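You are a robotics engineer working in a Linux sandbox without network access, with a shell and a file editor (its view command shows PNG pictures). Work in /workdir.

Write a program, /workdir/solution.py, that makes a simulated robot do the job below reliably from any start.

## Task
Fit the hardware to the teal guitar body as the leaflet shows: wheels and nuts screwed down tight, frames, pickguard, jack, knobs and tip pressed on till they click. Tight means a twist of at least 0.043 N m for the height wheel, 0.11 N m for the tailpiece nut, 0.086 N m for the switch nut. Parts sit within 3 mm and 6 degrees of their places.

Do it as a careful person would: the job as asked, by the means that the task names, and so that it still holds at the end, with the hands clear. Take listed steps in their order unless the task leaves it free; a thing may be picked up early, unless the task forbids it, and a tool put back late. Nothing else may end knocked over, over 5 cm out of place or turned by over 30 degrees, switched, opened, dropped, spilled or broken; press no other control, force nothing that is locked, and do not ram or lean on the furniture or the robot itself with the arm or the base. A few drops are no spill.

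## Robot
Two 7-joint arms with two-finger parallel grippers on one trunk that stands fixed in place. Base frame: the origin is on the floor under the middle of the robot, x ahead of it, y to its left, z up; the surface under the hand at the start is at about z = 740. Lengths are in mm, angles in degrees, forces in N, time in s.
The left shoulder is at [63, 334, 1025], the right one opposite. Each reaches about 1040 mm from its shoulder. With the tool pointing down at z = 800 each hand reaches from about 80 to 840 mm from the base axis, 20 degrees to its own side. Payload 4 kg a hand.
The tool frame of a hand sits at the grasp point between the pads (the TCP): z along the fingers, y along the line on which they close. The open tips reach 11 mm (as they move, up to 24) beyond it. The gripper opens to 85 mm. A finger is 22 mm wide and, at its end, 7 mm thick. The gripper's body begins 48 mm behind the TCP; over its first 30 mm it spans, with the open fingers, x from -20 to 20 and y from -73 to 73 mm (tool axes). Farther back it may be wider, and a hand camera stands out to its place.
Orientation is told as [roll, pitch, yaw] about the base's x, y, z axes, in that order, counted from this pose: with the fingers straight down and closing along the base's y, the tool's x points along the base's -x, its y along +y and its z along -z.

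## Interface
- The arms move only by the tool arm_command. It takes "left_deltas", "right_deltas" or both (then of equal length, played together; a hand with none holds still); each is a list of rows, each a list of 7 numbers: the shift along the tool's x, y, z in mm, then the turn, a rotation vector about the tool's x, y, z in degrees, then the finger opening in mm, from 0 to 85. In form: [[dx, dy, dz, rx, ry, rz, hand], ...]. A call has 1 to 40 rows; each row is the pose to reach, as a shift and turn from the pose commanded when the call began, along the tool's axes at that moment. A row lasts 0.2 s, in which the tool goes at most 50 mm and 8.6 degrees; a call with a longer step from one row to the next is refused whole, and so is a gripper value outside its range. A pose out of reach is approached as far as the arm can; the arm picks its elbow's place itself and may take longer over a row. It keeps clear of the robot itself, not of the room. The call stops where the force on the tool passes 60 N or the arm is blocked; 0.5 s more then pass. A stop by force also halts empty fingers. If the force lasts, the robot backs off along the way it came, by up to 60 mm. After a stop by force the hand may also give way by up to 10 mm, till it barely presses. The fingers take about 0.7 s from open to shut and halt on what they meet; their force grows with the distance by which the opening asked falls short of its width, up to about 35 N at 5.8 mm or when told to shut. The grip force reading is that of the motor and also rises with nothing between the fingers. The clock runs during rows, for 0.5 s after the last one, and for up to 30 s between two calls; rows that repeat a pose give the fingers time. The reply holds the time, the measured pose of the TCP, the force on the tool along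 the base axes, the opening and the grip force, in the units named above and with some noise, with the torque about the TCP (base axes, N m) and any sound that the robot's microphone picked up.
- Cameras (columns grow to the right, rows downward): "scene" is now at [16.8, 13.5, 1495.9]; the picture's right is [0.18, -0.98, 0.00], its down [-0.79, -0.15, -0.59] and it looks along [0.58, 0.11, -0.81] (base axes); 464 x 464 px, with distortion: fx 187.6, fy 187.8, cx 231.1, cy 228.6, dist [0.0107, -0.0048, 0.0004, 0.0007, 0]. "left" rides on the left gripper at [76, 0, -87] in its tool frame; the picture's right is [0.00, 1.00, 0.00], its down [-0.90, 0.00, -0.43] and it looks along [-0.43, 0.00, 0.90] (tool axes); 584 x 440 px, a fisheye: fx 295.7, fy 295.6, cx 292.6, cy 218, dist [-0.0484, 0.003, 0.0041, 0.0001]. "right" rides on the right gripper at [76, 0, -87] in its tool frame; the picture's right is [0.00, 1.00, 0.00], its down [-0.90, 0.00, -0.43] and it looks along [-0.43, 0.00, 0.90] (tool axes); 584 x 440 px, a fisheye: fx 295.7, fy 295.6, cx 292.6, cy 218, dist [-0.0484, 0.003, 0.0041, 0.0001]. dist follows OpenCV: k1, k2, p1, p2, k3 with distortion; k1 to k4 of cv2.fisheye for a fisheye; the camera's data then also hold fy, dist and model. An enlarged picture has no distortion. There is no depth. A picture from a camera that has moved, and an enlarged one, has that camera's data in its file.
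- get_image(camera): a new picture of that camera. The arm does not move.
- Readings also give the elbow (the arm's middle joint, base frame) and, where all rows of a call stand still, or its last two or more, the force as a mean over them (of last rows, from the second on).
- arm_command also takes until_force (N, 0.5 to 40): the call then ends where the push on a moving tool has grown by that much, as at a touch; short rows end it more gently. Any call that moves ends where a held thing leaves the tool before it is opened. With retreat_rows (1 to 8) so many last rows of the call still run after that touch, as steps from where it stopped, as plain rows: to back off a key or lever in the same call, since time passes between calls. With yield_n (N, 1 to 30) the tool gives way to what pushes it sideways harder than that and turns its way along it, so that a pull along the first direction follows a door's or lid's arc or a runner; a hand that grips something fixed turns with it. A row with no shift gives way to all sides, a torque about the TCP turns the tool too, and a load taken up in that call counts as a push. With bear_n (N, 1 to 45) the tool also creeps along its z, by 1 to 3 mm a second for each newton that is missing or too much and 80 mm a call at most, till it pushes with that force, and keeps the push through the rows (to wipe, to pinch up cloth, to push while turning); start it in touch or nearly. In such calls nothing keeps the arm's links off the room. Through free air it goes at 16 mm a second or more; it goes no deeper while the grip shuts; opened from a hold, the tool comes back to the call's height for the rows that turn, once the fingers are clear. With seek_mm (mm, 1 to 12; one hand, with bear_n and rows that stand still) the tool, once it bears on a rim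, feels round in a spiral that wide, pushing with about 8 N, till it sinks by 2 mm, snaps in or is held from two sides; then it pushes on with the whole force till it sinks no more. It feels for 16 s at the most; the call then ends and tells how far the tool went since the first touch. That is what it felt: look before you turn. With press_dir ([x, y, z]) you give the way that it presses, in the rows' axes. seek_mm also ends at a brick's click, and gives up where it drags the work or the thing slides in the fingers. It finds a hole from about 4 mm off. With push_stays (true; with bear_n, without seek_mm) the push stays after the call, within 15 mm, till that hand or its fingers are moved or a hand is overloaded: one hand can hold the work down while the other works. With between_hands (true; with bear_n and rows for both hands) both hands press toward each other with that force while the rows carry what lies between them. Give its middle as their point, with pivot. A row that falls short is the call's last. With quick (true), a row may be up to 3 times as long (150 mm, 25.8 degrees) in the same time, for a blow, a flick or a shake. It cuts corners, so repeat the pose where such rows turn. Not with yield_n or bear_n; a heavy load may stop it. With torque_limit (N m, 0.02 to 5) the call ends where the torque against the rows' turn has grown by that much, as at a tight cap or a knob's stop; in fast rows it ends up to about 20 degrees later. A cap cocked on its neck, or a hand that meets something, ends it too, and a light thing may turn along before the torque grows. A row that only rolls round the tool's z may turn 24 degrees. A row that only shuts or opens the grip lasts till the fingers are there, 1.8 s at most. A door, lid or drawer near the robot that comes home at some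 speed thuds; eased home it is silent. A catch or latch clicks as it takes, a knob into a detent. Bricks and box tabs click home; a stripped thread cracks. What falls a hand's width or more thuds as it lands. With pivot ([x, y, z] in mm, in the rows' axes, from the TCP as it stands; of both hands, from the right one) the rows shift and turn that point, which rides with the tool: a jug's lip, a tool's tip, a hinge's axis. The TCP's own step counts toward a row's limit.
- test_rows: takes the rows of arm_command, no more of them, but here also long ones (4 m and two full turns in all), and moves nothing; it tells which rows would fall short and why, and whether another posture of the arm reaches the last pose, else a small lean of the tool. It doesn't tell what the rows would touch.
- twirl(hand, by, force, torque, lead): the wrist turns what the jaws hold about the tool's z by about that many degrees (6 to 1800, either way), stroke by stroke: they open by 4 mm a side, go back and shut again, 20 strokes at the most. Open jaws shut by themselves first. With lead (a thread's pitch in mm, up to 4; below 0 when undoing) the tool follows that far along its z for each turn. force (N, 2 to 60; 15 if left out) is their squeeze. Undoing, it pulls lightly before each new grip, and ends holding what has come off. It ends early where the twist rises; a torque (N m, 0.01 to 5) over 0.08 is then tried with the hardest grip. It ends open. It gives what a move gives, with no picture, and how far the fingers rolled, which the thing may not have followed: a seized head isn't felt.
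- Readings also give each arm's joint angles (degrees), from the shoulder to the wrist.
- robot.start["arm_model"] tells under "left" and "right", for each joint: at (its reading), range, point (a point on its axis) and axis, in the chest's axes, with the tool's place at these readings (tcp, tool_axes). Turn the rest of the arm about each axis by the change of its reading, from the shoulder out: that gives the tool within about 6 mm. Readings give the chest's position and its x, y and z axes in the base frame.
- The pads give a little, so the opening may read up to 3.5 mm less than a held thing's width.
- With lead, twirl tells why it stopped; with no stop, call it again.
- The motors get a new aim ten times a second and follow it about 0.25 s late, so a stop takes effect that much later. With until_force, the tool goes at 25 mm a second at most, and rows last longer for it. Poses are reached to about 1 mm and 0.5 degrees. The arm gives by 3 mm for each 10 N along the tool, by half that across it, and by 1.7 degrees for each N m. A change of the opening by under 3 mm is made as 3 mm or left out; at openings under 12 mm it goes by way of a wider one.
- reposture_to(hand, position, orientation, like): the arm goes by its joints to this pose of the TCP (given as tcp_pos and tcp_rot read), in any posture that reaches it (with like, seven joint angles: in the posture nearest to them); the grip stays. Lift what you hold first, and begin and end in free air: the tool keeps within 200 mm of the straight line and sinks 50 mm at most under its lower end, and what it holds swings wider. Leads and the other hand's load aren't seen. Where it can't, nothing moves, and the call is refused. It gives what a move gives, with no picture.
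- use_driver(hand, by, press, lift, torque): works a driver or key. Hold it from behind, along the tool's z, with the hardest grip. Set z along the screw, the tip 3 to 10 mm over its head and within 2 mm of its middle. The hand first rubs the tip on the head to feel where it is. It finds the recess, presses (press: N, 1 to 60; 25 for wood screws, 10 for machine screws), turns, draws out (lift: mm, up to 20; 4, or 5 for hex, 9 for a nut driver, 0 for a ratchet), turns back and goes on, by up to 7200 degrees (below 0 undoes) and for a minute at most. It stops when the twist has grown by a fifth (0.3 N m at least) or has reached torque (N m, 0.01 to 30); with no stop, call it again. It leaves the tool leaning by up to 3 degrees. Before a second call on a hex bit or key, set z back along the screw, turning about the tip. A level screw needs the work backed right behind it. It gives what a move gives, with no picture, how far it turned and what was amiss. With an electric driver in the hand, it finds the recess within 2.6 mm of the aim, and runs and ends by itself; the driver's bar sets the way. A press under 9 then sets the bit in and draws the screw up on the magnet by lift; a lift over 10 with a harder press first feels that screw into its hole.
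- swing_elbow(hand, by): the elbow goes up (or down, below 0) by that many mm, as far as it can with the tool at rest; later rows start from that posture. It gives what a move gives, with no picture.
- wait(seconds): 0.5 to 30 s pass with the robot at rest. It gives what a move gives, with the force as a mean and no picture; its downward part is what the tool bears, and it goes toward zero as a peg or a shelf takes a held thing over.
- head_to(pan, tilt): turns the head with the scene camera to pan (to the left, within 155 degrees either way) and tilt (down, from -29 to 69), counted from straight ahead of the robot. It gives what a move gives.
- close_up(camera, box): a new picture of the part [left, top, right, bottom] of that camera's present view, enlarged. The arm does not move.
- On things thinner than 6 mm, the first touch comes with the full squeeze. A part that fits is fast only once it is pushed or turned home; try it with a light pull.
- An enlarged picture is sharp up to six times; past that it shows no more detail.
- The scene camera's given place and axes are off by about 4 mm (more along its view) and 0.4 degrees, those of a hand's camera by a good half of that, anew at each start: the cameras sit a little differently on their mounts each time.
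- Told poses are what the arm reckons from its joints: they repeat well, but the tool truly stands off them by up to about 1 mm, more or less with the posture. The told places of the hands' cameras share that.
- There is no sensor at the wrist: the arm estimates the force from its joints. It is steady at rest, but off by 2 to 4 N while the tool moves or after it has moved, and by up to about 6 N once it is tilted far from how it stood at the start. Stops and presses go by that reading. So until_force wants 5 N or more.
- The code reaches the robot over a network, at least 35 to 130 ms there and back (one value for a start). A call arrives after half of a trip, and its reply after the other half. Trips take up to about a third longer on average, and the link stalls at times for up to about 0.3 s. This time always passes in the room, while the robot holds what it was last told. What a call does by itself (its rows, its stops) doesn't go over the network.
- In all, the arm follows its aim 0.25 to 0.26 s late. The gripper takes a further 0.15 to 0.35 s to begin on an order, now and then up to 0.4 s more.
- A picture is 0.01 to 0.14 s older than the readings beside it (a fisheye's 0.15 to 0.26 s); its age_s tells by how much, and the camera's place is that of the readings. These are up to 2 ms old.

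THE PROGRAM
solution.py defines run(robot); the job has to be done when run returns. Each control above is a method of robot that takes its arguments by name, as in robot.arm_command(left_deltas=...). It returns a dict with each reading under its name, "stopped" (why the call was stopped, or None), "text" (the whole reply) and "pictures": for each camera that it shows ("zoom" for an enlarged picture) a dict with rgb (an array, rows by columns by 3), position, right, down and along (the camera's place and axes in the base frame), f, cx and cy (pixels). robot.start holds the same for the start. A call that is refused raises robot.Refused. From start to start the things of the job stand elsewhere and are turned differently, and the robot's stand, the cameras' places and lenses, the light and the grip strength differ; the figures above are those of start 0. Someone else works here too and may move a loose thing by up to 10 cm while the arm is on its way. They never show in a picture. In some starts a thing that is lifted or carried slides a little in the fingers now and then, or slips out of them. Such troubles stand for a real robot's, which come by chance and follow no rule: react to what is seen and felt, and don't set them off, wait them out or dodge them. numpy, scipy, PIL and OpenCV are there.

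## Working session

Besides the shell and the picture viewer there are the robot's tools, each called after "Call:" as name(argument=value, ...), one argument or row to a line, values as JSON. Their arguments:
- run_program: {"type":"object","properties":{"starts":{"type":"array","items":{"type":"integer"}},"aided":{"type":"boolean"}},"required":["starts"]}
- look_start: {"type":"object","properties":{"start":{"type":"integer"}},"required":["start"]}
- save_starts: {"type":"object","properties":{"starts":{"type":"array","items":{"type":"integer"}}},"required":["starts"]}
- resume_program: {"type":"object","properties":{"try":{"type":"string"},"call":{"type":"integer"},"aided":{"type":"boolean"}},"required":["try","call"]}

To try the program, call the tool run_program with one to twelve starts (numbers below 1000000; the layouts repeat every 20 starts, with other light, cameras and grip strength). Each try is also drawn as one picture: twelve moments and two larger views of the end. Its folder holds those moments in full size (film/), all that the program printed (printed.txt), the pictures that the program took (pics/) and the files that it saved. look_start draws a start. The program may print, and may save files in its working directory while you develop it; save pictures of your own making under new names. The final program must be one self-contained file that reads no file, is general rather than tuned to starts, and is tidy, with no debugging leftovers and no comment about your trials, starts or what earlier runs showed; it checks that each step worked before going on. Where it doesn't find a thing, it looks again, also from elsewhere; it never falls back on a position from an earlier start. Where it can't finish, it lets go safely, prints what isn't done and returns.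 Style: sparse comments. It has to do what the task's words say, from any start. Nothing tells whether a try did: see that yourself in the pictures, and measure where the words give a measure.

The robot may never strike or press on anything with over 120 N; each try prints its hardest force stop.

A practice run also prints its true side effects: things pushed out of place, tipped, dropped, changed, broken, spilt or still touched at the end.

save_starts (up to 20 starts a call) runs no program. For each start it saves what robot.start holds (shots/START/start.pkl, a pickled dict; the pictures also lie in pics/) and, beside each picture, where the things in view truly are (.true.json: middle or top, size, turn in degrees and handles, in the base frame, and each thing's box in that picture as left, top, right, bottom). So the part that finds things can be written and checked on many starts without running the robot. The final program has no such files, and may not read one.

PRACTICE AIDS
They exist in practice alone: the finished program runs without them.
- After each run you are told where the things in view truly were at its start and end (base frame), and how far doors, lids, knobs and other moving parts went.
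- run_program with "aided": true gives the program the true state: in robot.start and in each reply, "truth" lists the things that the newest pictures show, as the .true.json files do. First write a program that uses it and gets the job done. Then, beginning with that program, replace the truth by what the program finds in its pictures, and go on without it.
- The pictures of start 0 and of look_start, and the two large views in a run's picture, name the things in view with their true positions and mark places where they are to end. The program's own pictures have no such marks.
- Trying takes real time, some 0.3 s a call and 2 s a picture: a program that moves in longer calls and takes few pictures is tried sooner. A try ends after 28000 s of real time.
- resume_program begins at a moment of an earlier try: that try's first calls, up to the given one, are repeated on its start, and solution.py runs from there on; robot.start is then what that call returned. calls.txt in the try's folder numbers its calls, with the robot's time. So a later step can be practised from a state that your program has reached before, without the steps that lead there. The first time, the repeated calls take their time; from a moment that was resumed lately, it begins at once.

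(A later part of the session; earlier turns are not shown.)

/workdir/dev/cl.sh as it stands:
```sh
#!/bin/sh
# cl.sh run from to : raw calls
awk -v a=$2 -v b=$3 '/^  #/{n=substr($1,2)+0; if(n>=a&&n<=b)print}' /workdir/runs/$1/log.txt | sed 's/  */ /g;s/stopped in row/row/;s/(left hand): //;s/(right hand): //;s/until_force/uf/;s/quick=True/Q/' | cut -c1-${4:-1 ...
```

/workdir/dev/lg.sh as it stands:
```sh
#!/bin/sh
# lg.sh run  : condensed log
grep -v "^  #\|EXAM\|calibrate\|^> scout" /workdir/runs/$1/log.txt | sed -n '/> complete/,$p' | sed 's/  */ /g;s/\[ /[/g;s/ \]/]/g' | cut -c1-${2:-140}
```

```bash
cd /workdir; for s in 0 1 7 9; do echo == $s; dev/lg.sh 019_start$s | grep -v "LOOK.*sight_\|LOCAL\|HELD" | head -42; done
```

```text
== 0
> complete tailpiece@(0.0, 50.0) [140s]
> pick left tailpiece[620.2 492.7 740.] tailpiece@(0.0, 50.0) [140s]
 LOOK 95 examine taice:0.73 fit 0.48 [620.28 492.79 740.01] [0. 0. 18.27] tone [-0.17 0.15 0.13]
> insert left tailpiece@(0.0, 50.0) [147s]
 FOOT [0.62 50.24 3.] [0.04 -0.06 0.21]
 LOOK 111 inspect taice:0.80
 TRUTH [('tailpiece', [1.3, 49.7, 11.0], [3.0, 19.0], 0, 91.0)]
> complete height wheel@(-37.0, 0.0) [165s]
> pick left height wheel[764.3 323.4 740.] height wheel@(-37.0, 0.0) [166s]
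 LOOK 114 examine heiel:0.74 taiut:0.51 fit 0.63 [764.28 323.08 740.] [-0. 0. -0.] tone [-0.35 0.33 0.83]
> insert left height wheel@(-37.0, 0.0) [174s]
 FOOT [-37.11 -0.09 4.38] [0.11 -0.21 -30.04]
> screw left height wheel@(-37.0, 0.0) [190s]
 TWIST 0.01
 TWIST -0.03
 TWIST -0.11
 TWIST -0.12
 TWIST -0.099
 TWIST -0.04
 TWIST 0.08
 TWIST -0.039
 TWIST -0.05
 TWIST 0.22
 TWIST 0.03
 TWIST 0.1
!! screw Setback('the height wheel did not get tight')
> recover [390s]
> pick left height wheel[504.4 375.5 740.] height wheel@(-37.0, 0.0) [391s]
 LOOK 205 examine heiel:0.72 taiut:0.49 fit 0.64 [505.03 375.49 740.] [0. 0. -0.] tone [-0.33 0.31 0.82]
> insert left height wheel@(-37.0, 0.0) [399s]
!! insert Setback('the height wheel did not slide into its place')
> recover [569s]
> insert left height wheel@(-37.0, 0.0) [570s]
!! insert Setback('the height wheel did not slide into its place')
> recover [714s]
> insert left height wheel@(-37.0, 0.0) [715s]
!! insert Setback('the height wheel did not slide into its place')
> recover [855s]
Traceback (most recent call last):
 File "solution.py", line 1456, in run
 MAIN(JOB); log('END OK')
 ~~~~^^^^^
== 1
> complete tailpiece@(0.0, 50.0) [131s]
> pick left tailpiece[569.6 462.3 740.] tailpiece@(0.0, 50.0) [131s]
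 LOOK 85 examine taice:0.74 fit 0.50 [568.84 461.28 740.01] [-0. -0. 85.38] tone [-0.17 0.07 0.08]
> insert left tailpiece@(0.0, 50.0) [140s]
 FOOT [-0.35 50.01 2.29] [0.19 -0.01 -0.26]
 LOOK 101 inspect taice:0.81
 TRUTH [('tailpiece', [-0.6, 49.9, 10.6], [3.0, 19.0], 0, -90.0)]
> complete height wheel@(-37.0, 0.0) [160s]
> pick left height wheel[385.1 384.3 740.] height wheel@(-37.0, 0.0) [160s]
 LOOK 104 examine heiel:0.74 taiut:0.52 fit 0.76 [384.49 383.75 740.] [0. 0. -0.] tone [-0.71 0.37 0.82]
> insert left height wheel@(-37.0, 0.0) [168s]
 FOOT [-37.22 -0.49 4.27] [0.04 -0.18 -29.78]
> screw left height wheel@(-37.0, 0.0) [187s]
 TWIST -0.05
 TWIST 0.05
 TWIST 0.04
 TWIST -0.03
 TWIST -0.03
 TWIST 0.07
 TWIST -0.03
 TWIST 0.07
 TWIST -0.001
 TWIST -0.04
 TWIST -0.029
 TWIST -0.01
!! screw Setback('the height wheel did not get tight')
> recover [391s]
> pick left height wheel[526.1 459.1 740.] height wheel@(-37.0, 0.0) [392s]
 LOOK 197 examine heiel:0.83 taiut:0.58 fit 0.78 [525.61 458.22 740.] [0. 0. -0.] tone [0.43 0.23 0.71]
> insert left height wheel@(-37.0, 0.0) [400s]
!! insert Setback('the height wheel did not slide into its place')
> recover [570s]
> insert left height wheel@(-37.0, 0.0) [571s]
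!! insert Setback('the height wheel did not slide into its place')
> recover [712s]
> insert left height wheel@(-37.0, 0.0) [713s]
!! insert Setback('the height wheel did not slide into its place')
> recover [852s]
Traceback (most recent call last):
 File "solution.py", line 1456, in run
 MAIN(JOB); log('END OK')
 ~~~~^^^^^
== 7
> complete tailpiece@(0.0, 50.0) [149s]
> pick left tailpiece[646.6 494. 740.] tailpiece@(0.0, 50.0) [149s]
 LOOK 93 examine taice:0.75 fit 0.48 [646.4 492.84 740.01] [0. 0. 74.54] tone [0.26 0.06 0.05]
> insert left tailpiece@(0.0, 50.0) [157s]
 FOOT [0.29 50.13 3.3] [-0.2 -0.2 -0.11]
 LOOK 109 inspect taice:0.83
 TRUTH [('tailpiece', [0.3, 49.6, 11.1], [3.0, 19.0], 0, -90.0)]
> complete height wheel@(-37.0, 0.0) [177s]
> pick left height wheel[436.5 310.4 740.] height wheel@(-37.0, 0.0) [177s]
 LOOK 112 examine heiel:0.75 taiut:0.55 fit 0.73 [435.58 310.06 740.] [0. -0. 0.] tone [-0.53 0.45 0.82]
> insert left height wheel@(-37.0, 0.0) [186s]
 FOOT [-37.19 -0.13 4.36] [-0.13 0.01 -29.79]
> screw left height wheel@(-37.0, 0.0) [208s]
 TWIST 0.11
 TWIST 0.09
 LOOK 142 inspect heiel:0.81
 TRUTH [('height wheel', [-36.8, 0.1, 6.2], [2.0, 10.0], 0, 20.0)]
> complete height wheel@(37.0, 0.0) [265s]
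> pick left height wheel[510.7 510.1 740.] height wheel@(37.0, 0.0) [265s]
 LOOK 145 examine heiel:0.83 taiut:0.58 fit 0.84 [510.44 509.5 740.] [0. -0. -0.] tone [-0.03 0.34 0.8]
> insert left height wheel@(37.0, 0.0) [274s]
 FOOT [36.63 0.24 4.28] [0.07 -0.06 -60.11]
> screw left height wheel@(37.0, 0.0) [294s]
 TWIST 0.01
 TWIST 0.02
 TWIST 0.03
 TWIST 0.03
 TWIST 0.03
 TWIST 0.02
 TWIST 0.03
 TWIST 0.02
 TWIST 0.03
 TWIST 0.02
 TWIST 0.0
 TWIST 0.03
!! screw Setback('the height wheel did not get tight')
> recover [545s]
> sweep 0 0 0.33 [546s]
 LOOK 240 examine swiip:0.48 knoob:0.38
 LOOK 241 examine taiut:0.24 swiip:0.24
 LOOK 245 examine taiut:0.24 heiel:0.22
 LOOK 246 examine swiip:0.32 taiut:0.27
== 9
> complete tailpiece@(0.0, 50.0) [132s]
> pick left tailpiece[357.6 529.2 740.] tailpiece@(0.0, 50.0) [132s]
 LOOK 84 examine taice:0.75 fit 0.45 [357. 528.23 740.] [0. 0. 5.53] tone [-0.29 0.19 0.17]
> insert left tailpiece@(0.0, 50.0) [140s]
 FOOT [-0.74 50.21 2.57] [0.1 0.1 -0.]
 LOOK 100 inspect taice:0.83
 TRUTH [('tailpiece', [-0.8, 50.2, 10.6], [3.0, 19.0], 0, -90.0)]
> complete height wheel@(-37.0, 0.0) [159s]
> pick left height wheel[364.2 476.8 740.] height wheel@(-37.0, 0.0) [160s]
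 LOOK 103 examine heiel:0.75 taiut:0.52 fit 0.65 [363.36 475.91 740.] [-0. 0. -0.] tone [-0.58 0.35 0.83]
> insert left height wheel@(-37.0, 0.0) [168s]
 FOOT [-38.47 0.06 3.05] [-0.19 -0.17 -59.8]
> screw left height wheel@(-37.0, 0.0) [212s]
 TWIST 0.121
 TWIST 0.15
 LOOK 151 inspect heiel:0.80
 TRUTH [('height wheel', [-37.6, -0.1, 5.9], [2.0, 10.0], 0, -163.0)]
> complete height wheel@(37.0, 0.0) [264s]
> pick left height wheel[536.5 591.6 740.] height wheel@(37.0, 0.0) [265s]
 LOOK 154 examine heiel:0.84 taiut:0.57 fit 0.75 [534.48 590.62 740.] [0. -0. 0.] tone [0.49 0. 0.59]
> insert left height wheel@(37.0, 0.0) [273s]
 FOOT [36.32 0.3 4.27] [-0.08 0.09 -59.86]
> screw left height wheel@(37.0, 0.0) [292s]
 TWIST 0.07
 TWIST 0.05
 TWIST 0.03
 TWIST 0.02
 TWIST 0.02
 TWIST 0.0
 TWIST 0.03
 TWIST 0.04
 TWIST 0.02
 TWIST 0.07
 TWIST 0.01
 TWIST 0.0
!! screw Setback('the height wheel did not get tight')
> recover [512s]
> sweep 0 0 0.33 [513s]
 LOOK 249 examine heiel:0.26 knoob:0.25
 LOOK 253 examine heiel:0.22 taiut:0.18
 LOOK 260 examine knoob:0.26 swiip:0.23
 LOOK 261 examine swiip:0.41 heiel:0.26
```

```bash
cd /workdir; dev/cl.sh 019_start0 128 165 190; echo; dev/cl.sh 019_start7 158 185 190
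```

```text
 #128 162.5 l 15r w24 > 560.7 82.7 838.6 | 0.0 -0.2 -104.8 F 2.6 1.5 0.3 Mz 0.07 w 23.5 0.0 q7 -78.8 ez 1300
 #129 164.3 l 6r w24 uf=9 > 560.7 82.6 814.2 | -0.1 -0.2 -104.8 F 1.8 1.4 0.5 Mz 0.03 w 23.5 0.0 q7 -78.0 ez 1290
 #130 178.2 l 40r w24 Q > 561.0 82.4 815.2 | -0.2 0.2 -104.6 F 1.5 0.3 -0.4 Mz 0.04 w 23.9 0.0 q7 -68.2 ez 1253
 #131 192.5 l 40r w24 Q > 560.7 81.8 814.8 | 0.0 0.2 -104.6 F 1.2 -0.1 -0.1 Mz -0.07 w 23.9 0.0 q7 -67.4 ez 1248
 #132 199.9 l 20r w24 Q > 560.9 82.1 815.3 | 0.0 -0.1 -104.7 F 2.3 0.1 1.8 Mz 0.12 w 23.9 0.1 q7 -67.8 ez 1253
 #133 202.6 l 7r w0 Q > 560.9 82.6 814.3 | -0.1 0.0 -144.9 F 3.1 2.2 0.8 Mz 0.08 w 17.6 34.7 q7 -32.3 ez 1272
 #134 203.7 l wait seconds=0.5 > 560.9 82.5 814.2 | -0.3 0.0 -145.0 F 3.5 2.1 0.7 Mz 0.01 w 17.6 35.1 q7 -32.4 ez 1271
 #135 205.1 l 2r w24 > 560.9 82.5 814.3 | -0.3 -0.1 -145.0 F 3.0 2.6 0.9 Mz 0.0 w 23.5 0.1 q7 -32.4 ez 1271
 #136 206.2 l wait seconds=0.5 > 560.9 82.5 814.2 | -0.3 -0.1 -145.0 F 2.9 2.6 1.0 Mz 0.0 w 23.5 0.1 q7 -32.4 ez 1271
 #137 207.9 l 6r w24 Q > 560.7 82.8 814.6 | -0.1 0.0 -104.7 F 1.1 1.7 0.4 Mz 0.09 w 23.5 0.0 q7 -67.9 ez 1253
 #138 215.5 l 20r w24 Q > 560.5 82.2 814.7 | 0.0 0.0 -104.7 F -0.5 2.5 0.4 Mz -0.06 w 23.9 0.1 q7 -68.7 ez 1257
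 #139 217.9 l 7r w0 Q > 560.8 82.5 814.3 | -0.1 0.0 -144.9 F 0.9 1.6 -0.4 Mz 0.02 w 17.6 34.7 q7 -33.4 ez 1276
 #140 219.0 l wait seconds=0.5 > 560.8 82.5 814.3 | -0.1 0.0 -144.9 F 0.4 1.6 -0.7 Mz -0.03 w 17.6 34.9 q7 -33.3 ez 1275
 #141 220.4 l 2r w24 > 560.8 82.5 814.3 | -0.2 -0.1 -144.9 F 0.7 2.3 -0.9 Mz 0.0 w 23.5 0.2 q7 -33.3 ez 1275
 #142 221.5 l wait seconds=0.5 > 560.8 82.5 814.3 | -0.2 -0.1 -144.9 F 0.8 2.1 -0.9 Mz 0.0 w 23.5 0.0 q7 -33.3 ez 1275
 #143 223.3 l 6r w24 Q > 560.8 82.9 814.4 | 0.1 0.0 -104.7 F 1.8 0.5 -0.7 Mz 0.13 w 23.5 0.1 q7 -68.6 ez 1257
 #144 230.4 l 20r w24 Q > 560.5 82.2 814.8 | 0.0 0.0 -104.7 F 0.0 2.1 -0.2 Mz 0.01 w 24.4 0.0 q7 -67.0 ez 1249
 #145 233.0 l 7r w0 Q > 561.0 82.6 814.2 | -0.1 -0.1 -144.8 F 1.7 1.8 -0.1 Mz 0.03 w 17.6 35.0 q7 -31.3 ez 1268
 #146 234.2 l wait seconds=0.5 > 561.0 82.6 814.2 | -0.2 -0.1 -144.7 F 1.6 1.5 -0.5 Mz -0.01 w 17.6 34.4 q7 -31.4 ez 1267
 #147 235.6 l 2r w24 > 561.0 82.7 814.2 | -0.2 -0.1 -144.8 F 1.2 1.8 -0.5 Mz 0.1 w 23.5 0.1 q7 -31.4 ez 1267
 #148 236.7 l wait seconds=0.5 > 561.0 82.6 814.3 | -0.2 -0.1 -144.8 F 1.2 1.8 -0.6 Mz 0.1 w 23.5 0.0 q7 -31.4 ez 1267
 #149 238.5 l 6r w24 Q > 560.9 82.9 815.3 | 0.1 0.0 -104.6 F 0.9 3.4 1.4 Mz 0.04 w 23.5 0.0 q7 -67.0 ez 1249
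 #150 246.0 l 20r w24 Q > 560.5 82.9 815.6 | 0.0 0.2 -104.6 F -0.6 0.2 1.0 Mz 0.04 w 24.4 0.1 q7 -68.1 ez 1253
 #151 248.6 l 7r w0 Q > 561.0 82.6 815.3 | -0.1 0.1 -144.8 F 1.2 0.5 -0.2 Mz 0.01 w 17.6 35.3 q7 -32.5 ez 1272
 #152 249.7 l wait seconds=0.5 > 561.0 82.5 815.3 | -0.3 0.1 -144.8 F 1.2 0.4 -0.1 Mz -0.05 w 17.6 34.5 q7 -32.6 ez 1272
 #153 250.9 l 2r w24 > 561.0 82.5 815.3 | -0.3 0.1 -144.8 F 1.3 0.7 -0.2 Mz 0.07 w 24.4 0.0 q7 -32.6 ez 1272
 #154 252.0 l wait seconds=0.5 > 561.0 82.6 815.3 | -0.3 0.1 -144.8 F 1.3 0.8 -0.3 Mz 0.07 w 24.4 0.0 q7 -32.6 ez 1272
 #155 253.8 l 6r w24 Q > 560.5 82.5 814.6 | -0.1 0.2 -104.9 F -0.7 0.5 -0.2 Mz 0.21 w 24.4 0.1 q7 -67.9 ez 1253
 #156 261.2 l 20r w24 Q > 560.6 82.7 814.7 | -0.1 0.2 -104.7 F -1.4 2.9 -0.1 Mz 0.0 w 23.9 0.1 q7 -68.8 ez 1257
 #157 263.6 l 7r w0 Q > 560.8 82.3 814.4 | -0.1 0.2 -144.8 F 2.5 1.3 0.0 Mz 0.08 w 17.6 35.1 q7 -33.4 ez 1276
 #158 264.7 l wait seconds=0.5 > 560.8 82.3 814.4 | -0.1 0.2 -144.9 F 3.0 1.1 -0.1 Mz 0.02 w 17.6 34.9 q7 -33.3 ez 1276
 #159 265.9 l 2r w24 > 560.8 82.4 814.3 | -0.1 0.2 -144.9 F 0.5 2.9 0.3 Mz 0.12 w 23.5 0.2 q7 -33.3 ez 1275
 #160 267.0 l wait seconds=0.5 > 560.8 82.3 814.4 | -0.1 0.2 -144.9 F 0.6 2.9 0.3 Mz 0.12 w 23.5 0.3 q7 -33.3 ez 1276
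 #161 268.8 l 6r w24 Q > 561.0 82.2 814.6 | -0.1 0.1 -104.9 F -0.1 1.2 -0.3 Mz 0.02 w 23.5 0.1 q7 -68.6 ez 1256
 #162 276.2 l 20r w24 Q > 560.9 82.0 815.3 | -0.1 0.2 -104.7 F 2.5 0.9 1.7 Mz 0.07 w 24.4 0.0 q7 -68.1 ez 1252
 #163 278.6 l 7r w0 Q > 560.8 82.3 815.0 | -0.2 0.0 -144.8 F -0.7 1.2 -0.8 Mz 0.1 w 17.6 34.7 q7 -32.3 ez 1271
 #164 279.8 l wait seconds=0.5 > 560.8 82.3 815.0 | -0.2 0.0 -144.8 F -0.6 1.3 -0.7 Mz 0.01 w 17.6 34.7 q7 -32.3 ez 1271
 #165 281.1 l 2r w24 > 560.8 82.3 815.0 | -0.2 0.0 -144.9 F -0.9 1.6 -1.0 Mz 0.06 w 23.5 0.1 q7 -32.2 ez 1271

 #158 264.3 l 2r w24 > 634.4 31.9 816.4 | -0.1 0.0 -164.9 F 0.7 -1.0 0.2 Mz 0.0 w 23.6 0.1 q7 -22.7 ez 1214
 #159 267.2 l 11r w24 > 635.4 31.8 838.5 | -0.2 -0.2 -104.7 F 0.4 -0.4 -0.1 Mz -0.12 w 23.6 0.1 q7 -79.9 ez 1207
 #160 269.0 l 6r w24 uf=9 > 634.8 32.2 814.0 | -0.2 -0.2 -104.8 F 0.7 -1.0 0.7 Mz -0.05 w 23.6 0.1 q7 -79.1 ez 1197
 #161 283.5 l 40r w24 Q > 635.2 32.2 815.4 | 0.2 0.2 -104.6 F 1.5 -1.9 -0.2 Mz -0.04 w 23.9 0.0 q7 -79.0 ez 1196
 #162 298.7 l 40r w24 Q > 634.2 31.8 815.2 | 0.2 0.1 -104.7 F 2.2 -1.7 0.1 Mz -0.04 w 23.6 0.0 q7 -78.8 ez 1197
 #163 306.6 l 20r w24 Q > 634.6 31.6 815.4 | 0.3 0.1 -104.7 F 0.1 -0.4 -0.3 Mz -0.01 w 23.6 0.1 q7 -78.7 ez 1196
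 #164 309.2 l 7r w0 Q > 634.5 31.8 814.9 | 0.2 0.1 -144.6 F 1.5 -1.0 0.5 Mz 0.12 w 17.9 39.7 q7 -41.7 ez 1211
 #165 310.3 l wait seconds=0.5 > 634.5 31.8 814.9 | 0.2 0.1 -144.6 F 1.4 -0.8 0.5 Mz 0.09 w 17.9 39.5 q7 -41.7 ez 1211
 #166 311.6 l 2r w24 > 634.5 31.8 814.9 | 0.2 0.1 -144.6 F 1.1 -0.9 0.5 Mz 0.08 w 23.6 0.1 q7 -41.7 ez 1211
 #167 312.8 l wait seconds=0.5 > 634.5 31.8 814.9 | 0.2 0.1 -144.6 F 1.1 -0.8 0.5 Mz 0.08 w 23.6 0.1 q7 -41.7 ez 1211
 #168 314.6 l 6r w24 Q > 634.5 31.1 815.1 | 0.2 0.0 -104.9 F 1.1 0.4 -0.3 Mz -0.06 w 23.6 0.0 q7 -78.9 ez 1198
 #169 322.6 l 20r w24 Q > 634.9 31.5 815.2 | 0.1 0.0 -104.7 F 1.4 -1.5 0.5 Mz 0.06 w 23.9 0.0 q7 -78.9 ez 1196
 #170 325.0 l 7r w0 Q > 634.8 31.6 814.6 | -0.1 0.0 -144.8 F 0.1 -2.0 -0.4 Mz 0.08 w 17.9 39.7 q7 -41.2 ez 1208
 #171 326.2 l wait seconds=0.5 > 634.8 31.6 814.6 | -0.1 0.0 -144.8 F -0.2 -2.1 -0.4 Mz 0.06 w 17.9 39.7 q7 -41.3 ez 1208
 #172 327.6 l 2r w24 > 634.9 31.6 815.6 | -0.1 0.0 -144.8 F 0.6 -1.8 -0.4 Mz 0.02 w 23.6 0.0 q7 -41.3 ez 1208
 #173 328.8 l wait seconds=0.5 > 634.8 31.6 815.5 | -0.1 0.0 -144.8 F 0.5 -1.8 -0.3 Mz 0.04 w 23.6 0.2 q7 -41.3 ez 1208
 #174 330.6 l 6r w24 Q > 634.9 32.0 814.8 | 0.2 0.1 -104.8 F 0.7 0.0 -0.5 Mz -0.06 w 23.6 0.0 q7 -78.5 ez 1195
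 #175 338.4 l 20r w24 Q > 635.2 31.6 814.7 | 0.2 0.0 -104.9 F -0.7 -2.1 -0.7 Mz -0.01 w 23.9 0.1 q7 -78.4 ez 1195
 #176 340.9 l 7r w0 Q > 635.0 31.7 815.3 | 0.0 0.0 -144.6 F 1.2 -1.5 0.1 Mz 0.15 w 17.9 39.5 q7 -41.7 ez 1210
 #177 342.0 l wait seconds=0.5 > 635.0 31.7 815.3 | 0.0 0.0 -144.6 F 1.2 -1.4 0.0 Mz 0.12 w 17.9 40.0 q7 -41.7 ez 1210
 #178 343.5 l 2r w24 > 635.0 31.8 815.3 | 0.0 0.0 -144.6 F 1.0 -1.3 0.0 Mz 0.07 w 23.6 0.1 q7 -41.7 ez 1210
 #179 344.6 l wait seconds=0.5 > 635.0 31.7 815.2 | 0.0 0.0 -144.6 F 1.0 -1.3 0.0 Mz 0.09 w 23.6 0.0 q7 -41.7 ez 1210
 #180 346.5 l 6r w24 Q > 634.6 31.7 814.7 | 0.2 0.0 -104.9 F 0.9 -1.0 0.1 Mz -0.02 w 23.6 0.1 q7 -78.9 ez 1198
 #181 354.4 l 20r w24 Q > 635.1 31.8 815.2 | 0.3 0.1 -104.7 F 1.1 -0.9 0.5 Mz -0.02 w 23.9 0.1 q7 -78.0 ez 1192
 #182 357.0 l 7r w0 Q > 634.8 31.7 814.7 | -0.2 0.2 -144.7 F 0.5 -0.5 -0.6 Mz 0.2 w 17.9 39.1 q7 -40.7 ez 1204
 #183 358.2 l wait seconds=0.5 > 634.8 31.7 814.7 | -0.2 0.2 -144.7 F 0.3 -0.8 -0.6 Mz 0.16 w 17.9 40.1 q7 -40.7 ez 1204
 #184 359.4 l 2r w24 > 634.8 31.7 814.7 | -0.2 0.2 -144.7 F 0.4 -0.7 -0.6 Mz 0.13 w 23.6 0.0 q7 -40.7 ez 1204
 #185 360.6 l wait seconds=0.5 > 634.7 31.6 814.7 | -0.2 0.2 -144.7 F 0.4 -0.8 -0.6 Mz 0.13 w 23.6 0.1 q7 -40.7 ez 1204
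```

```bash
cd /workdir; cat dev/e8.py | head -90; ls runs; ls runs/013*; 
```

```text
NAMES={'tailpiece':TAILPIECE,'guitar bridge':BRIDGE,'cream pickup':CREAM,'black pickup':BLACK,'pickup frame':FRAME,'control plate':PLATE,'pickguard':GUARD,'switch ring':RING,'height wheel':WHEEL,'tailpiece nut':NUT,'gold dome knob':KNOB,'switch nut':SWITCH_NUT,'switch tip':TIP,'output jack':JACK}
def from_truth(t):
    k=NAMES[t['name']]; y=t['yaw']+{PLATE:0,GUARD:180}.get(k,90)
    return pose([*t['centre'][:2],740+k.rest],y)
exec(open('/workdir/dev/dbg.py').read())
IMS=[]; DATA=[]
def snap(plan,items,text):
    IMS.append(draw(plan,items,400,text)); sheet(IMS[(len(IMS)-1)//12*12:],4,f'sheet{(len(IMS)-1)//12}.png')
def go(a,goal,opening=None):
    top=max(885,goal[2,3]); up=raised(a.aim,max(0,885-a.frame[2,3])); over=raised(goal,top-goal[2,3])
    a.follow(between(a.aim,up)+a.route(up,over)+between(over,goal)+[goal],opening)
def rel(f): return f'{f[:3,3]} {turn_of(f)}'
def grain(k): return max(0.1,(k.radius+12)/260)
def pick(a,k,fr):
    yaws=[yaw_of(fr),yaw_of(fr)+180] if k.period else [0,90,-90]
    def hand(fr,y): return pose(fr[:3,3]+[0,0,k.grip+tip_depth(k.width)],y)
    y=min(yaws,key=lambda y:abs(a.polar(hand(fr,y))[3]-180)); dy=y-yaw_of(fr)
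    go(a,raised(hand(fr,y),75),k.width+14); a.rest()
    pl=a.look(fr[:3,3]+[0,0,k.height/2],k.radius+14,grain(k))
    sc,f=pl.scan(k.shape,[fr@pose(yaw=d) for d in ((-3,-1.5,0,1.5,3) if k.period else (0,))],8,0.5)
    f,su=fit([(pl,k.shape)],f,[3,3,0.3,0,0,3*bool(k.period)])
    log('PICK',k.name,round(sc,2),round(su,2),rel(inverse(fr)@f)); snap(pl,[(k.shape,f)],k.name+' pick')
    g=hand(f,yaw_of(f)+dy); a.move(raised(g,8),step=25); a.move(g)
    a.fingers(0); held=inverse(a.frame)@f
    a.move(raised(a.aim,60),step=20)
    held[1,3]=0
    return inhand(a,k,held)
def inhand(a,k,held):
    f=a.frame@held
    pl=a.look(f[:3,3]+[0,0,k.height/2],np.array([k.radius+10,k.radius+10]),grain(k))
    f2,su=fit([(pl,k.shape)],f,[2,2,0.7,2,2,3*bool(k.period)],about=(0,0,k.height/2))
    h=inverse(a.frame)@f2; log('HELD',k.name,round(su,2),rel(held),'->',rel(h)); snap(pl,[(k.shape,f2)],k.name+' held')
    return h
def body(a,at,blockers=()):
    global B
    pl=a.look(carry(B,[*at,5]),110,0.3,blockers)
    sc,f=pl.scan(BODY,[B@pose(yaw=d) for d in (-1,0,1)],5,0.6)
    f,su=fit([(pl,BODY)],f,[3,3,1.5,0.3,0.3,1],about=(*at,0))
    log('BODY',round(sc,2),round(su,2),rel(f),carry(f,[*at,0])); snap(pl,[(BODY,f)],'body'); B=f
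def foot(a,held,at,tag):
    f=inverse(B@pose([*at,0]))@a.frame@held; log('FOOT',tag,f[:3,3]); return f[2,3]
def place(a,k,held,at,yaw,top,seat,hy=None):
    def hand(z,y): return B@pose([*at,z],y)@inverse(held)
    ys=[yaw+d for d in range(0,360,k.period)] if k.period else [yaw_of(held)+(hy or 0)]
    y=min(ys,key=lambda y:abs(a.polar(hand(0,y))[3]-180))
    go(a,hand(55,y)); a.rest()
    body(a,at,[(k.shape,a.frame@held)])
    a.move(hand(top+3,y),step=15)
    a.send(between(a.aim,hand(seat-3,y),1.5),until_force=7); foot(a,held,at,'touch')
def bear(a,n,held,at,**kw):
    a.send([a.aim]*8,bear_n=n,**kw); foot(a,held,at,f'bear{n}')
def leave(a,k,at):
    a.fingers(k.width+8); a.move(raised(a.aim,50),step=15); a.rest()
    pl=a.look(carry(B,[*at,8]),k.radius+20,grain(k)); snap(pl,[],k.name+' done')
    log('TRUTH',[(t['name'],carry(inverse(B),t['centre']).round(1).tolist(),t['foot_top_z'],t['tilt'],t['yaw']) for t in NEW if t['name'] in NAMES and norm(carry(inverse(B),t['centre'])[:2]-at)<30])
def twirl(a,held,at,**kw):
    a.note(a.robot.twirl(hand=a.side,**kw)); foot(a,held,at,'twirl')
def run(robot):
    import traceback
    try: run2(robot)
    except Exception: log(traceback.format_exc())
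def run2(robot):
    global B
    robot=Spy(robot); s=int(os.getcwd().split('start')[-1])
    L,R=Arm(robot,'left'),Arm(robot,'right')
    robot.head_to(pan=150,tilt=-20); robot.get_image(camera='scene')
    B=pickle.load(open('/workdir/dev/bodies.pkl','rb'))[s%20]
    def park(a): go(a,pose([150,a.sign*780,950],a.sign*30)); a.picture()
    def setup(a):
        go(a,pose([B[0,3]+80,B[1,3]+a.sign*380,960])); log('cal',a.calibrate()); a.picture(); [a.look(np.array([B[0,3]+x,B[1,3]+a.sign*380,740]),130,2) for x in (-80,80,220) if a is R]
    used=[]
    def get(a,name):
        t=[t for n,t in TRUTH.values() if t['name']==name and t['centre'][2]<765 and not any(norm(np.subtract(t['centre'],u))<15 for u in used)][0]; used.append(t['centre'])
        return pick(a,NAMES[name],from_truth(t))
    def press(a,h,at,n=30):
        a.send(between(a.aim,raised(a.aim,-30),1),until_force=n); foot(a,h,at,f'press{n}')
    def curve(a,k,n=14):
        a.fingers(0)
        for i in range(n):
            a.send([a.aim@pose(yaw=-2),a.aim@pose(yaw=-4),a.aim@pose(yaw=-4)])
            if i%3==2: a.fingers(k.width+8); a.fingers(0)
            if 'crack' in a.heard: break
    def truth(a,at):
        a.look(carry(B,[*at,8]),25,0.2); log('TRUTH',[(t['name'],t['foot_top_z'],t['tilt'],t['yaw']) for t in NEW if t['name'] in NAMES and norm(carry(inverse(B),t['centre'])[:2]-at)<10])
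    def screw(a,k,at,tips,off,span,turns,squeeze):
        yaw0=0 if off else a.polar(a.frame)[0]+180
        def hand(t): return pose(carry(B,[*at,tips+tip_depth(k.width)]),yaw0+t)@pose([off,0,0])
        wide=k.width+7
        a.fingers(wide); a.follow(a.route(a.aim,hand(0))); a.follow([hand(t) for t in np.linspace(0,span/2,int(span/16)+2)])
        n=int(np.ceil(span/23.5)); ang=np.linspace(0,span,n+1).tolist()
002_start1
003_start0
004_start0
005_start0
006_start0
007_start0
008_start0
009_start0
009_start1
009_start2
009_start3
010_start29
010_start49
010_start69
010_start9
011_start9
012_start29
012_start49
012_start69
012_start9
013_start29
013_start49
013_start69
013_start9
014_start0
014_start2
015_start0
015_start9
016_start0
016_start9
017_start9
018_start9
019_start0
019_start1
019_start7
019_start9
runs/013_start29:
calls.txt
film
film.png
log.txt
pics
printed.txt
sheet0.png
solution.py

runs/013_start49:
calls.txt
film
film.png
log.txt
pics
printed.txt
solution.py

runs/013_start69:
calls.txt
film
film.png
log.txt
pics
printed.txt
sheet0.png
solution.py

runs/013_start9:
calls.txt
film
film.png
log.txt
pics
printed.txt
sheet0.png
solution.py
```

```bash
cd /workdir; sed -n 90,140p dev/e8.py; for s in 9 29 49 69; do echo == $s; grep -n "PICK\|TRUTH" runs/013_start$s/log.txt | cut -c1-140; done
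```

```text
        n=int(np.ceil(span/23.5)); ang=np.linspace(0,span,n+1).tolist()
        one=[[0,0,0,0,0,t,squeeze] for t in ang]+[[0,0,0,0,0,t,wide] for t in ang[::-1]]
        per=40//len(one); done=0
        while done<turns*360:
            a.note(robot.arm_command(**{a.side+'_deltas':one*per},pivot=[off,0,0])); done+=per*span; truth(a,at)
        for i in range(5):
            a.fingers(0); a.send([hand(span/2-t) for t in (4,8,12,16,20,24,24,24)]); y=yaw_of(a.frame); a.fingers(wide); log('SPRING',y-yaw_of(a.frame)); a.move(hand(span/2)); truth(a,at)
    def push(a,k,at,top,yaw,opening=0):
        a.fingers(k.width+6); g=pose(carry(B,[*at,top+5+tip_depth(opening)]),yaw)
        a.move(raised(a.aim,g[2,3]-a.aim[2,3]),step=10); a.move(g,opening)
        a.send(between(a.aim,raised(a.aim,-30),1),until_force=30); log('PUSHED',a.frame[2,3]-tip_depth(opening)-B[2,3])
        a.move(raised(a.aim,50)); a.fingers(40); truth(a,at)
    if s//20==0:
        park(R); setup(L); a=L
        at=(0,50); h=get(a,'tailpiece'); place(a,TAILPIECE,h,at,0,19,3); leave(a,TAILPIECE,at)
        at=STUDS[0]; h=get(a,'tailpiece nut'); place(a,NUT,h,at,0,19,8)
        screw(a,NUT,at,12,-7.5,66,7.2,0); leave(a,NUT,at)
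    if s//20==1:
        park(R); setup(L); a=L
        at=POSTS[0]; h=get(a,'height wheel'); place(a,WHEEL,h,at,0,25,2)
        screw(a,WHEEL,at,3.5,0,200,3,14.5); leave(a,WHEEL,at)
        for at in SHAFTS[:2]:
            h=get(a,'gold dome knob'); place(a,KNOB,h,at,0,14,2,hy=0); push(a,KNOB,at,33,0)
    if s//20==2:
        park(L); setup(R); a=R
        at=(-78,-104.5); h=get(a,'pickguard'); place(a,GUARD,h,at,90,11,6); push(a,GUARD,at,11,yaw_of(a.aim))
        at=(-70,25); h=get(a,'output jack'); place(a,JACK,h,at,0,0,0,hy=0); leave(a,JACK,at); park(R); setup(L); a=L
        h=pick(a,JACK,B@pose([*at,0])); at=JACK_HOLE; place(a,JACK,h,at,0,0,-11); push(a,JACK,at,13,0)
    if s//20==3:
        park(L); setup(R); a=R; at=SWITCH
        h=get(a,'switch ring'); place(a,RING,h,at,0,24,2); leave(a,RING,at)
        h=get(a,'switch nut'); place(a,SWITCH_NUT,h,at,0,24,2)
        screw(a,SWITCH_NUT,at,3.8,0,200,6,0); leave(a,SWITCH_NUT,at)
        h=get(a,'switch tip'); place(a,TIP,h,at,0,24,10); push(a,TIP,at,36,0)
== 9
10:PICK tailpiece 0.76 0.47 [0.11 0.35 0.09] [ 0.    0.   -0.02]
25:TRUTH [('tailpiece', [0.4, 49.6, 10.9], [790.0, 806.0], 0, -91.0)]
28:PICK tailpiece nut 0.61 0.7 [-0.37  0.17  0.03] [ 0. -0. -0.]
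== 29
9:PICK height wheel 0.86 0.85 [0.43 0.84 0.01] [ 0. -0. -0.]
26:TRUTH [('height wheel', [790.0, 798.0], 0, 174.0)]
28:TRUTH [('height wheel', [790.0, 798.0], 0, 141.0)]
30:TRUTH [('height wheel', [789.0, 797.0], 0, -154.0)]
36:TRUTH [('height wheel', [789.0, 797.0], 0, -154.0)]
42:TRUTH [('height wheel', [789.0, 797.0], 0, -154.0)]
48:TRUTH [('height wheel', [789.0, 797.0], 0, -154.0)]
54:TRUTH [('height wheel', [789.0, 797.0], 0, -154.0)]
60:TRUTH [('height wheel', [789.0, 797.0], 0, -154.0)]
64:TRUTH [('height wheel', [-36.6, 0.5, 5.4], [789.0, 797.0], 0, -154.0)]
67:PICK knob 0.66 0.82 [-0.11 -1.22  0.01] [-0.  0.  0.]
87:TRUTH [('gold dome knob', [790.0, 809.0], 0, 2.0)]
91:PICK knob 0.68 0.67 [-1.29  0.53 -0.  ] [ 0. -0. -0.]
111:TRUTH [('gold dome knob', [790.0, 809.0], 0, 121.0)]
== 49
13:    t=[t for n,t in TRUTH.values() if t['name']==name and t['centre'][2]<765 and not any(norm(np.subtract(t['centre'],u))<15 for u in use
== 69
7:PICK switch ring 0.81 0.63 [ 0.35 -0.51  0.  ] [-0. -0. -0.]
22:TRUTH [('switch ring', [88.3, -147.2, 0.9], [787.0, 789.0], 0, -19.0)]
30:    t=[t for n,t in TRUTH.values() if t['name']==name and t['centre'][2]<765 and not any(norm(np.subtract(t['centre'],u))<15 for u in use
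```

```bash
cd /workdir; sed -n 6,64p runs/013_start29/log.txt | sed 's/  */ /g' | cut -c1-190; dev/cl.sh 019_start0 114 127 170
```

```text
cal True
 #11 22.3 l 16r w31 > 534.7 591.3 840.9 | -0.1 0.1 -89.9 F -1.6 -0.1 0.3 Mz 0.09 w 31.2 0.0 q7 -49.2
 #12 23.4 l wait seconds=0.5 > 534.8 591.2 841.0 | -0.1 0.2 -89.9 F -1.7 0.0 0.2 Mz 0.1 w 31.2 0.1 q7 -49.3
PICK height wheel 0.86 0.85 [0.43 0.84 0.01] [ 0. -0. -0.]
 #14 25.0 l 4r w31 > 535.0 590.5 773.5 | -0.2 0.1 -89.9 F -0.3 0.9 0.6 Mz 0.29 w 31.2 0.0 q7 -47.7
 #15 26.0 l 2r w31 > 535.0 590.1 766.0 | -0.1 0.1 -89.9 F -1.8 -0.6 0.3 Mz 0.33 w 31.2 0.1 q7 -47.5
 #16 27.6 l 2r w0 > 535.1 590.1 766.0 | -0.1 0.1 -89.9 F -1.6 -0.6 0.3 Mz 0.32 w 17.5 41.0 q7 -47.5
 #17 28.9 l 4r w0 > 535.6 590.0 826.2 | -0.1 0.2 -89.9 F -0.8 -0.1 -1.4 Mz 0.17 w 17.5 40.7 q7 -48.9
HELD height wheel 0.85 [ 0.09 0. -25.99] [ 0.15 -0.03 -64.1 ] -> [ 0.24 -0.03 -25.87] [ -0.2 -0.3 -64.1]
 #19 34.2 l 22r w0 > 543.7 304.9 885.0 | -0.2 -0.1 115.4 F -1.1 1.2 0.2 Mz 0.03 w 17.5 40.4 q7 49.6
 #20 38.2 l 17r w0 > 454.9 132.1 867.8 | 0.2 0.0 -0.4 F -0.7 -1.5 1.4 Mz 0.31 w 17.5 40.8 q7 120.9
 #21 39.2 l wait seconds=0.5 > 455.1 132.2 868.1 | 0.2 0.0 -0.3 F -0.8 -1.5 1.3 Mz 0.3 w 17.5 40.4 q7 120.9
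BODY 0.75 0.7 [497.58 131.62 787.54] [-0.16 0.11 0.14] [460.58 131.52 787.61]
 #23 41.0 l 3r w0 > 460.6 132.5 841.9 | 0.3 0.2 0.2 F -1.4 0.0 1.8 Mz 0.19 w 17.5 40.6 q7 119.2
 #24 45.2 l 20r w0 until_force=7 > 461.1 131.5 817.7 | 0.3 0.2 0.3 F -1.1 0.4 0.6 Mz 0.38 w 17.5 40.9 q7 117.4 stopped in row 18 (left hand): TOUCH
FOOT touch [0.66 0.07 4.22]
 #25 46.4 l 2r w24 > 460.9 131.6 817.6 | 0.3 0.2 0.3 F -1.6 -0.8 1.0 Mz 0.19 w 23.6 0.1 q7 117.3
 #26 50.9 l 20r w24 > 460.1 131.9 815.4 | 0.3 0.1 153.4 F -1.0 -0.1 1.0 Mz 0.33 w 23.6 0.0 q7 -2.9
 #27 54.3 l 14r w24 > 460.3 131.9 815.2 | 0.0 -0.1 -106.4 F -1.8 -1.1 0.1 Mz 0.15 w 23.6 0.1 q7 -80.6
 #28 67.9 l 40r w24 pivot=[0, 0, 0] > 460.6 131.6 815.7 | 0.1 -0.1 -106.4 F -1.1 1.4 0.2 Mz 0.26 w 23.9 0.1 q7 -57.3
TRUTH [('height wheel', [790.0, 798.0], 0, 174.0)]
 #30 81.2 l 40r w24 pivot=[0, 0, 0] > 460.6 131.8 815.2 | 0.2 0.0 -106.3 F -1.5 0.8 -0.2 Mz 0.28 w 23.9 0.0 q7 -57.4
TRUTH [('height wheel', [790.0, 798.0], 0, 141.0)]
 #32 94.8 l 40r w24 pivot=[0, 0, 0] > 460.6 131.8 815.1 | 0.2 -0.1 -106.2 F -1.7 0.1 0.1 Mz 0.11 w 24.3 0.0 q7 -57.3
TRUTH [('height wheel', [789.0, 797.0], 0, -154.0)]
 #34 96.3 l 2r w0 > 460.6 131.6 814.8 | 0.2 -0.1 -106.4 F -0.3 0.3 -0.6 Mz 0.16 w 17.9 41.0 q7 -57.2
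 #35 98.5 l 8r w0 > 460.8 131.7 814.7 | 0.1 -0.1 -129.9 F -0.5 0.8 -0.3 Mz 0.42 w 17.5 41.3 q7 -38.0
 #36 99.8 l 2r w24 > 460.8 131.7 814.7 | 0.1 -0.1 -130.5 F -0.7 0.7 0.2 Mz 0.23 w 23.6 0.1 q7 -37.5
SPRING 0.5999999999999943
 #37 101.4 l 5r w24 > 460.5 131.9 814.9 | 0.1 -0.2 -106.4 F -2.0 0.4 1.7 Mz 0.23 w 23.6 0.0 q7 -57.2
TRUTH [('height wheel', [789.0, 797.0], 0, -154.0)]
 #39 102.8 l 2r w0 > 460.7 131.9 815.1 | 0.1 -0.2 -106.4 F -2.0 0.4 1.9 Mz 0.25 w 17.9 40.8 q7 -57.2
 #40 105.0 l 8r w0 > 460.7 131.3 815.2 | -0.1 0.0 -130.0 F -0.9 0.3 0.8 Mz 0.48 w 17.5 40.8 q7 -38.4
 #41 106.4 l 2r w24 > 460.7 131.3 815.3 | -0.1 0.0 -130.5 F -1.6 0.9 0.7 Mz 0.28 w 24.3 0.0 q7 -38.0
SPRING 0.5
 #42 107.9 l 5r w24 > 460.2 131.4 814.9 | 0.1 0.0 -106.6 F -2.3 0.5 0.8 Mz 0.22 w 24.3 0.1 q7 -57.3
TRUTH [('height wheel', [789.0, 797.0], 0, -154.0)]
 #44 109.4 l 2r w0 > 460.5 131.3 815.1 | 0.1 0.0 -106.7 F -0.8 0.2 1.0 Mz 0.21 w 17.9 40.8 q7 -57.3
 #45 111.6 l 8r w0 > 460.7 131.5 815.0 | 0.1 0.1 -130.3 F -1.2 0.8 0.6 Mz 0.35 w 17.5 41.3 q7 -37.9
 #46 112.9 l 2r w24 > 460.7 131.5 815.0 | 0.1 0.1 -130.3 F -1.9 0.6 0.6 Mz 0.14 w 23.6 0.1 q7 -37.8
SPRING 0.0
 #47 114.5 l 5r w24 > 460.4 131.8 815.6 | 0.0 0.1 -106.5 F -0.2 -0.7 0.9 Mz 0.19 w 23.6 0.0 q7 -57.4
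TRUTH [('height wheel', [789.0, 797.0], 0, -154.0)]
 #49 116.0 l 2r w0 > 460.7 131.8 815.6 | 0.0 0.1 -106.6 F 0.9 -0.3 1.1 Mz 0.21 w 17.9 40.8 q7 -57.4
 #50 118.1 l 8r w0 > 460.9 131.8 815.5 | 0.0 0.2 -130.1 F -2.6 -0.7 -0.5 Mz 0.42 w 17.5 40.5 q7 -38.1
 #51 119.3 l 2r w24 > 460.7 131.7 815.4 | -0.1 0.2 -130.7 F -1.7 -0.2 -0.1 Mz 0.17 w 24.3 0.0 q7 -37.7
SPRING 0.5998254668532752
 #52 120.9 l 5r w24 > 460.4 131.5 815.0 | 0.0 0.1 -106.5 F -2.5 -0.2 -0.3 Mz 0.12 w 24.3 0.1 q7 -57.6
TRUTH [('height wheel', [789.0, 797.0], 0, -154.0)]
 #54 122.5 l 2r w0 > 460.6 131.5 815.1 | 0.0 0.1 -106.5 F -1.6 -0.1 0.0 Mz 0.11 w 17.9 41.0 q7 -57.6
 #55 124.7 l 8r w0 > 460.7 131.7 815.0 | -0.1 0.2 -130.2 F -1.2 -0.3 1.0 Mz 0.41 w 17.5 41.0 q7 -38.3
 #56 125.9 l 2r w24 > 460.7 131.7 815.0 | -0.1 0.2 -130.8 F -1.4 0.0 0.8 Mz 0.23 w 23.6 0.0 q7 -37.8
SPRING 0.6000000000000227
 #57 127.5 l 5r w24 > 460.7 131.7 814.7 | 0.0 0.1 -106.5 F -1.4 -0.8 0.9 Mz -0.1 w 23.6 0.0 q7 -57.5
TRUTH [('height wheel', [789.0, 797.0], 0, -154.0)]
 #59 128.5 l 2r w25 > 460.7 131.7 814.8 | 0.0 0.1 -106.5 F -1.4 -0.8 0.9 Mz -0.09 w 23.6 0.1 q7 -57.5
 #60 130.1 l 5r w25 > 460.9 131.7 865.0 | 0.0 0.1 -106.6 F -0.9 0.9 0.5 Mz 0.26 w 23.6 0.1 q7 -61.8
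 #61 131.1 l wait seconds=0.5 > 460.8 131.8 864.8 | 0.0 0.1 -106.5 F -0.8 0.7 0.6 Mz 0.26 w 23.6 0.1 q7 -61.8
TRUTH [('height wheel', [-36.6, 0.5, 5.4], [789.0, 797.0], 0, -154.0)]
 #115 138.7 l 4r w29 > 764.2 323.3 789.3 | 0.0 -0.1 -165.0 F 0.3 2.0 -0.6 Mz 0.02 w 27.3 0.1 q7 -10.0 ez 1162
 #116 140.5 l 6r w29 uf=9 > 764.0 322.5 764.9 | 0.0 -0.1 -165.0 F 1.5 2.7 0.2 Mz 0.05 w 27.3 0.0 q7 -9.9 ez 1151
 #117 142.1 l 2r w0 > 764.1 322.5 765.8 | -0.1 -0.1 -165.0 F 2.0 2.7 1.0 Mz -0.05 w 18.1 34.1 q7 -9.9 ez 1152
 #118 143.3 l 3r w0 > 764.6 322.7 777.9 | -0.1 -0.1 -165.0 F 2.2 2.3 -0.4 Mz -0.04 w 18.1 35.1 q7 -10.1 ez 1156
 #119 147.2 l 16r w0 > 560.7 82.3 858.2 | 0.2 0.2 165.4 F 0.9 3.7 -0.2 Mz -0.14 w 18.1 34.4 q7 -2.7 ez 1329
 #120 148.3 l wait seconds=0.5 > 560.6 82.3 857.9 | 0.2 0.2 165.4 F 0.9 3.8 -0.1 Mz -0.13 w 18.1 35.4 q7 -2.7 ez 1328
 #122 149.8 l 2r w0 > 560.6 82.3 858.0 | 0.2 0.2 165.4 F 0.9 3.9 -0.1 Mz -0.14 w 18.1 34.6 q7 -2.7 ez 1328
 #123 151.0 l wait seconds=0.5 > 560.6 82.3 858.0 | 0.2 0.2 165.4 F 0.9 3.7 -0.2 Mz -0.14 w 18.1 34.2 q7 -2.7 ez 1328
 #125 152.7 l 3r w0 > 559.7 82.4 841.6 | 0.2 0.2 165.4 F 0.0 2.3 -1.4 Mz 0.22 w 18.1 35.0 q7 -2.5 ez 1323
 #126 157.7 l 22r w0 uf=7 > 559.7 82.5 817.1 | -0.2 0.1 165.1 F 0.6 2.7 0.3 Mz 0.1 w 18.1 35.1 q7 -2.3 ez 1312 row 22 TOUCH
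 #127 158.9 l 2r w24 > 559.7 82.5 817.0 | -0.2 0.1 165.1 F 0.4 2.7 -0.1 Mz 0.1 w 23.5 0.1 q7 -2.3 ez 1312
```

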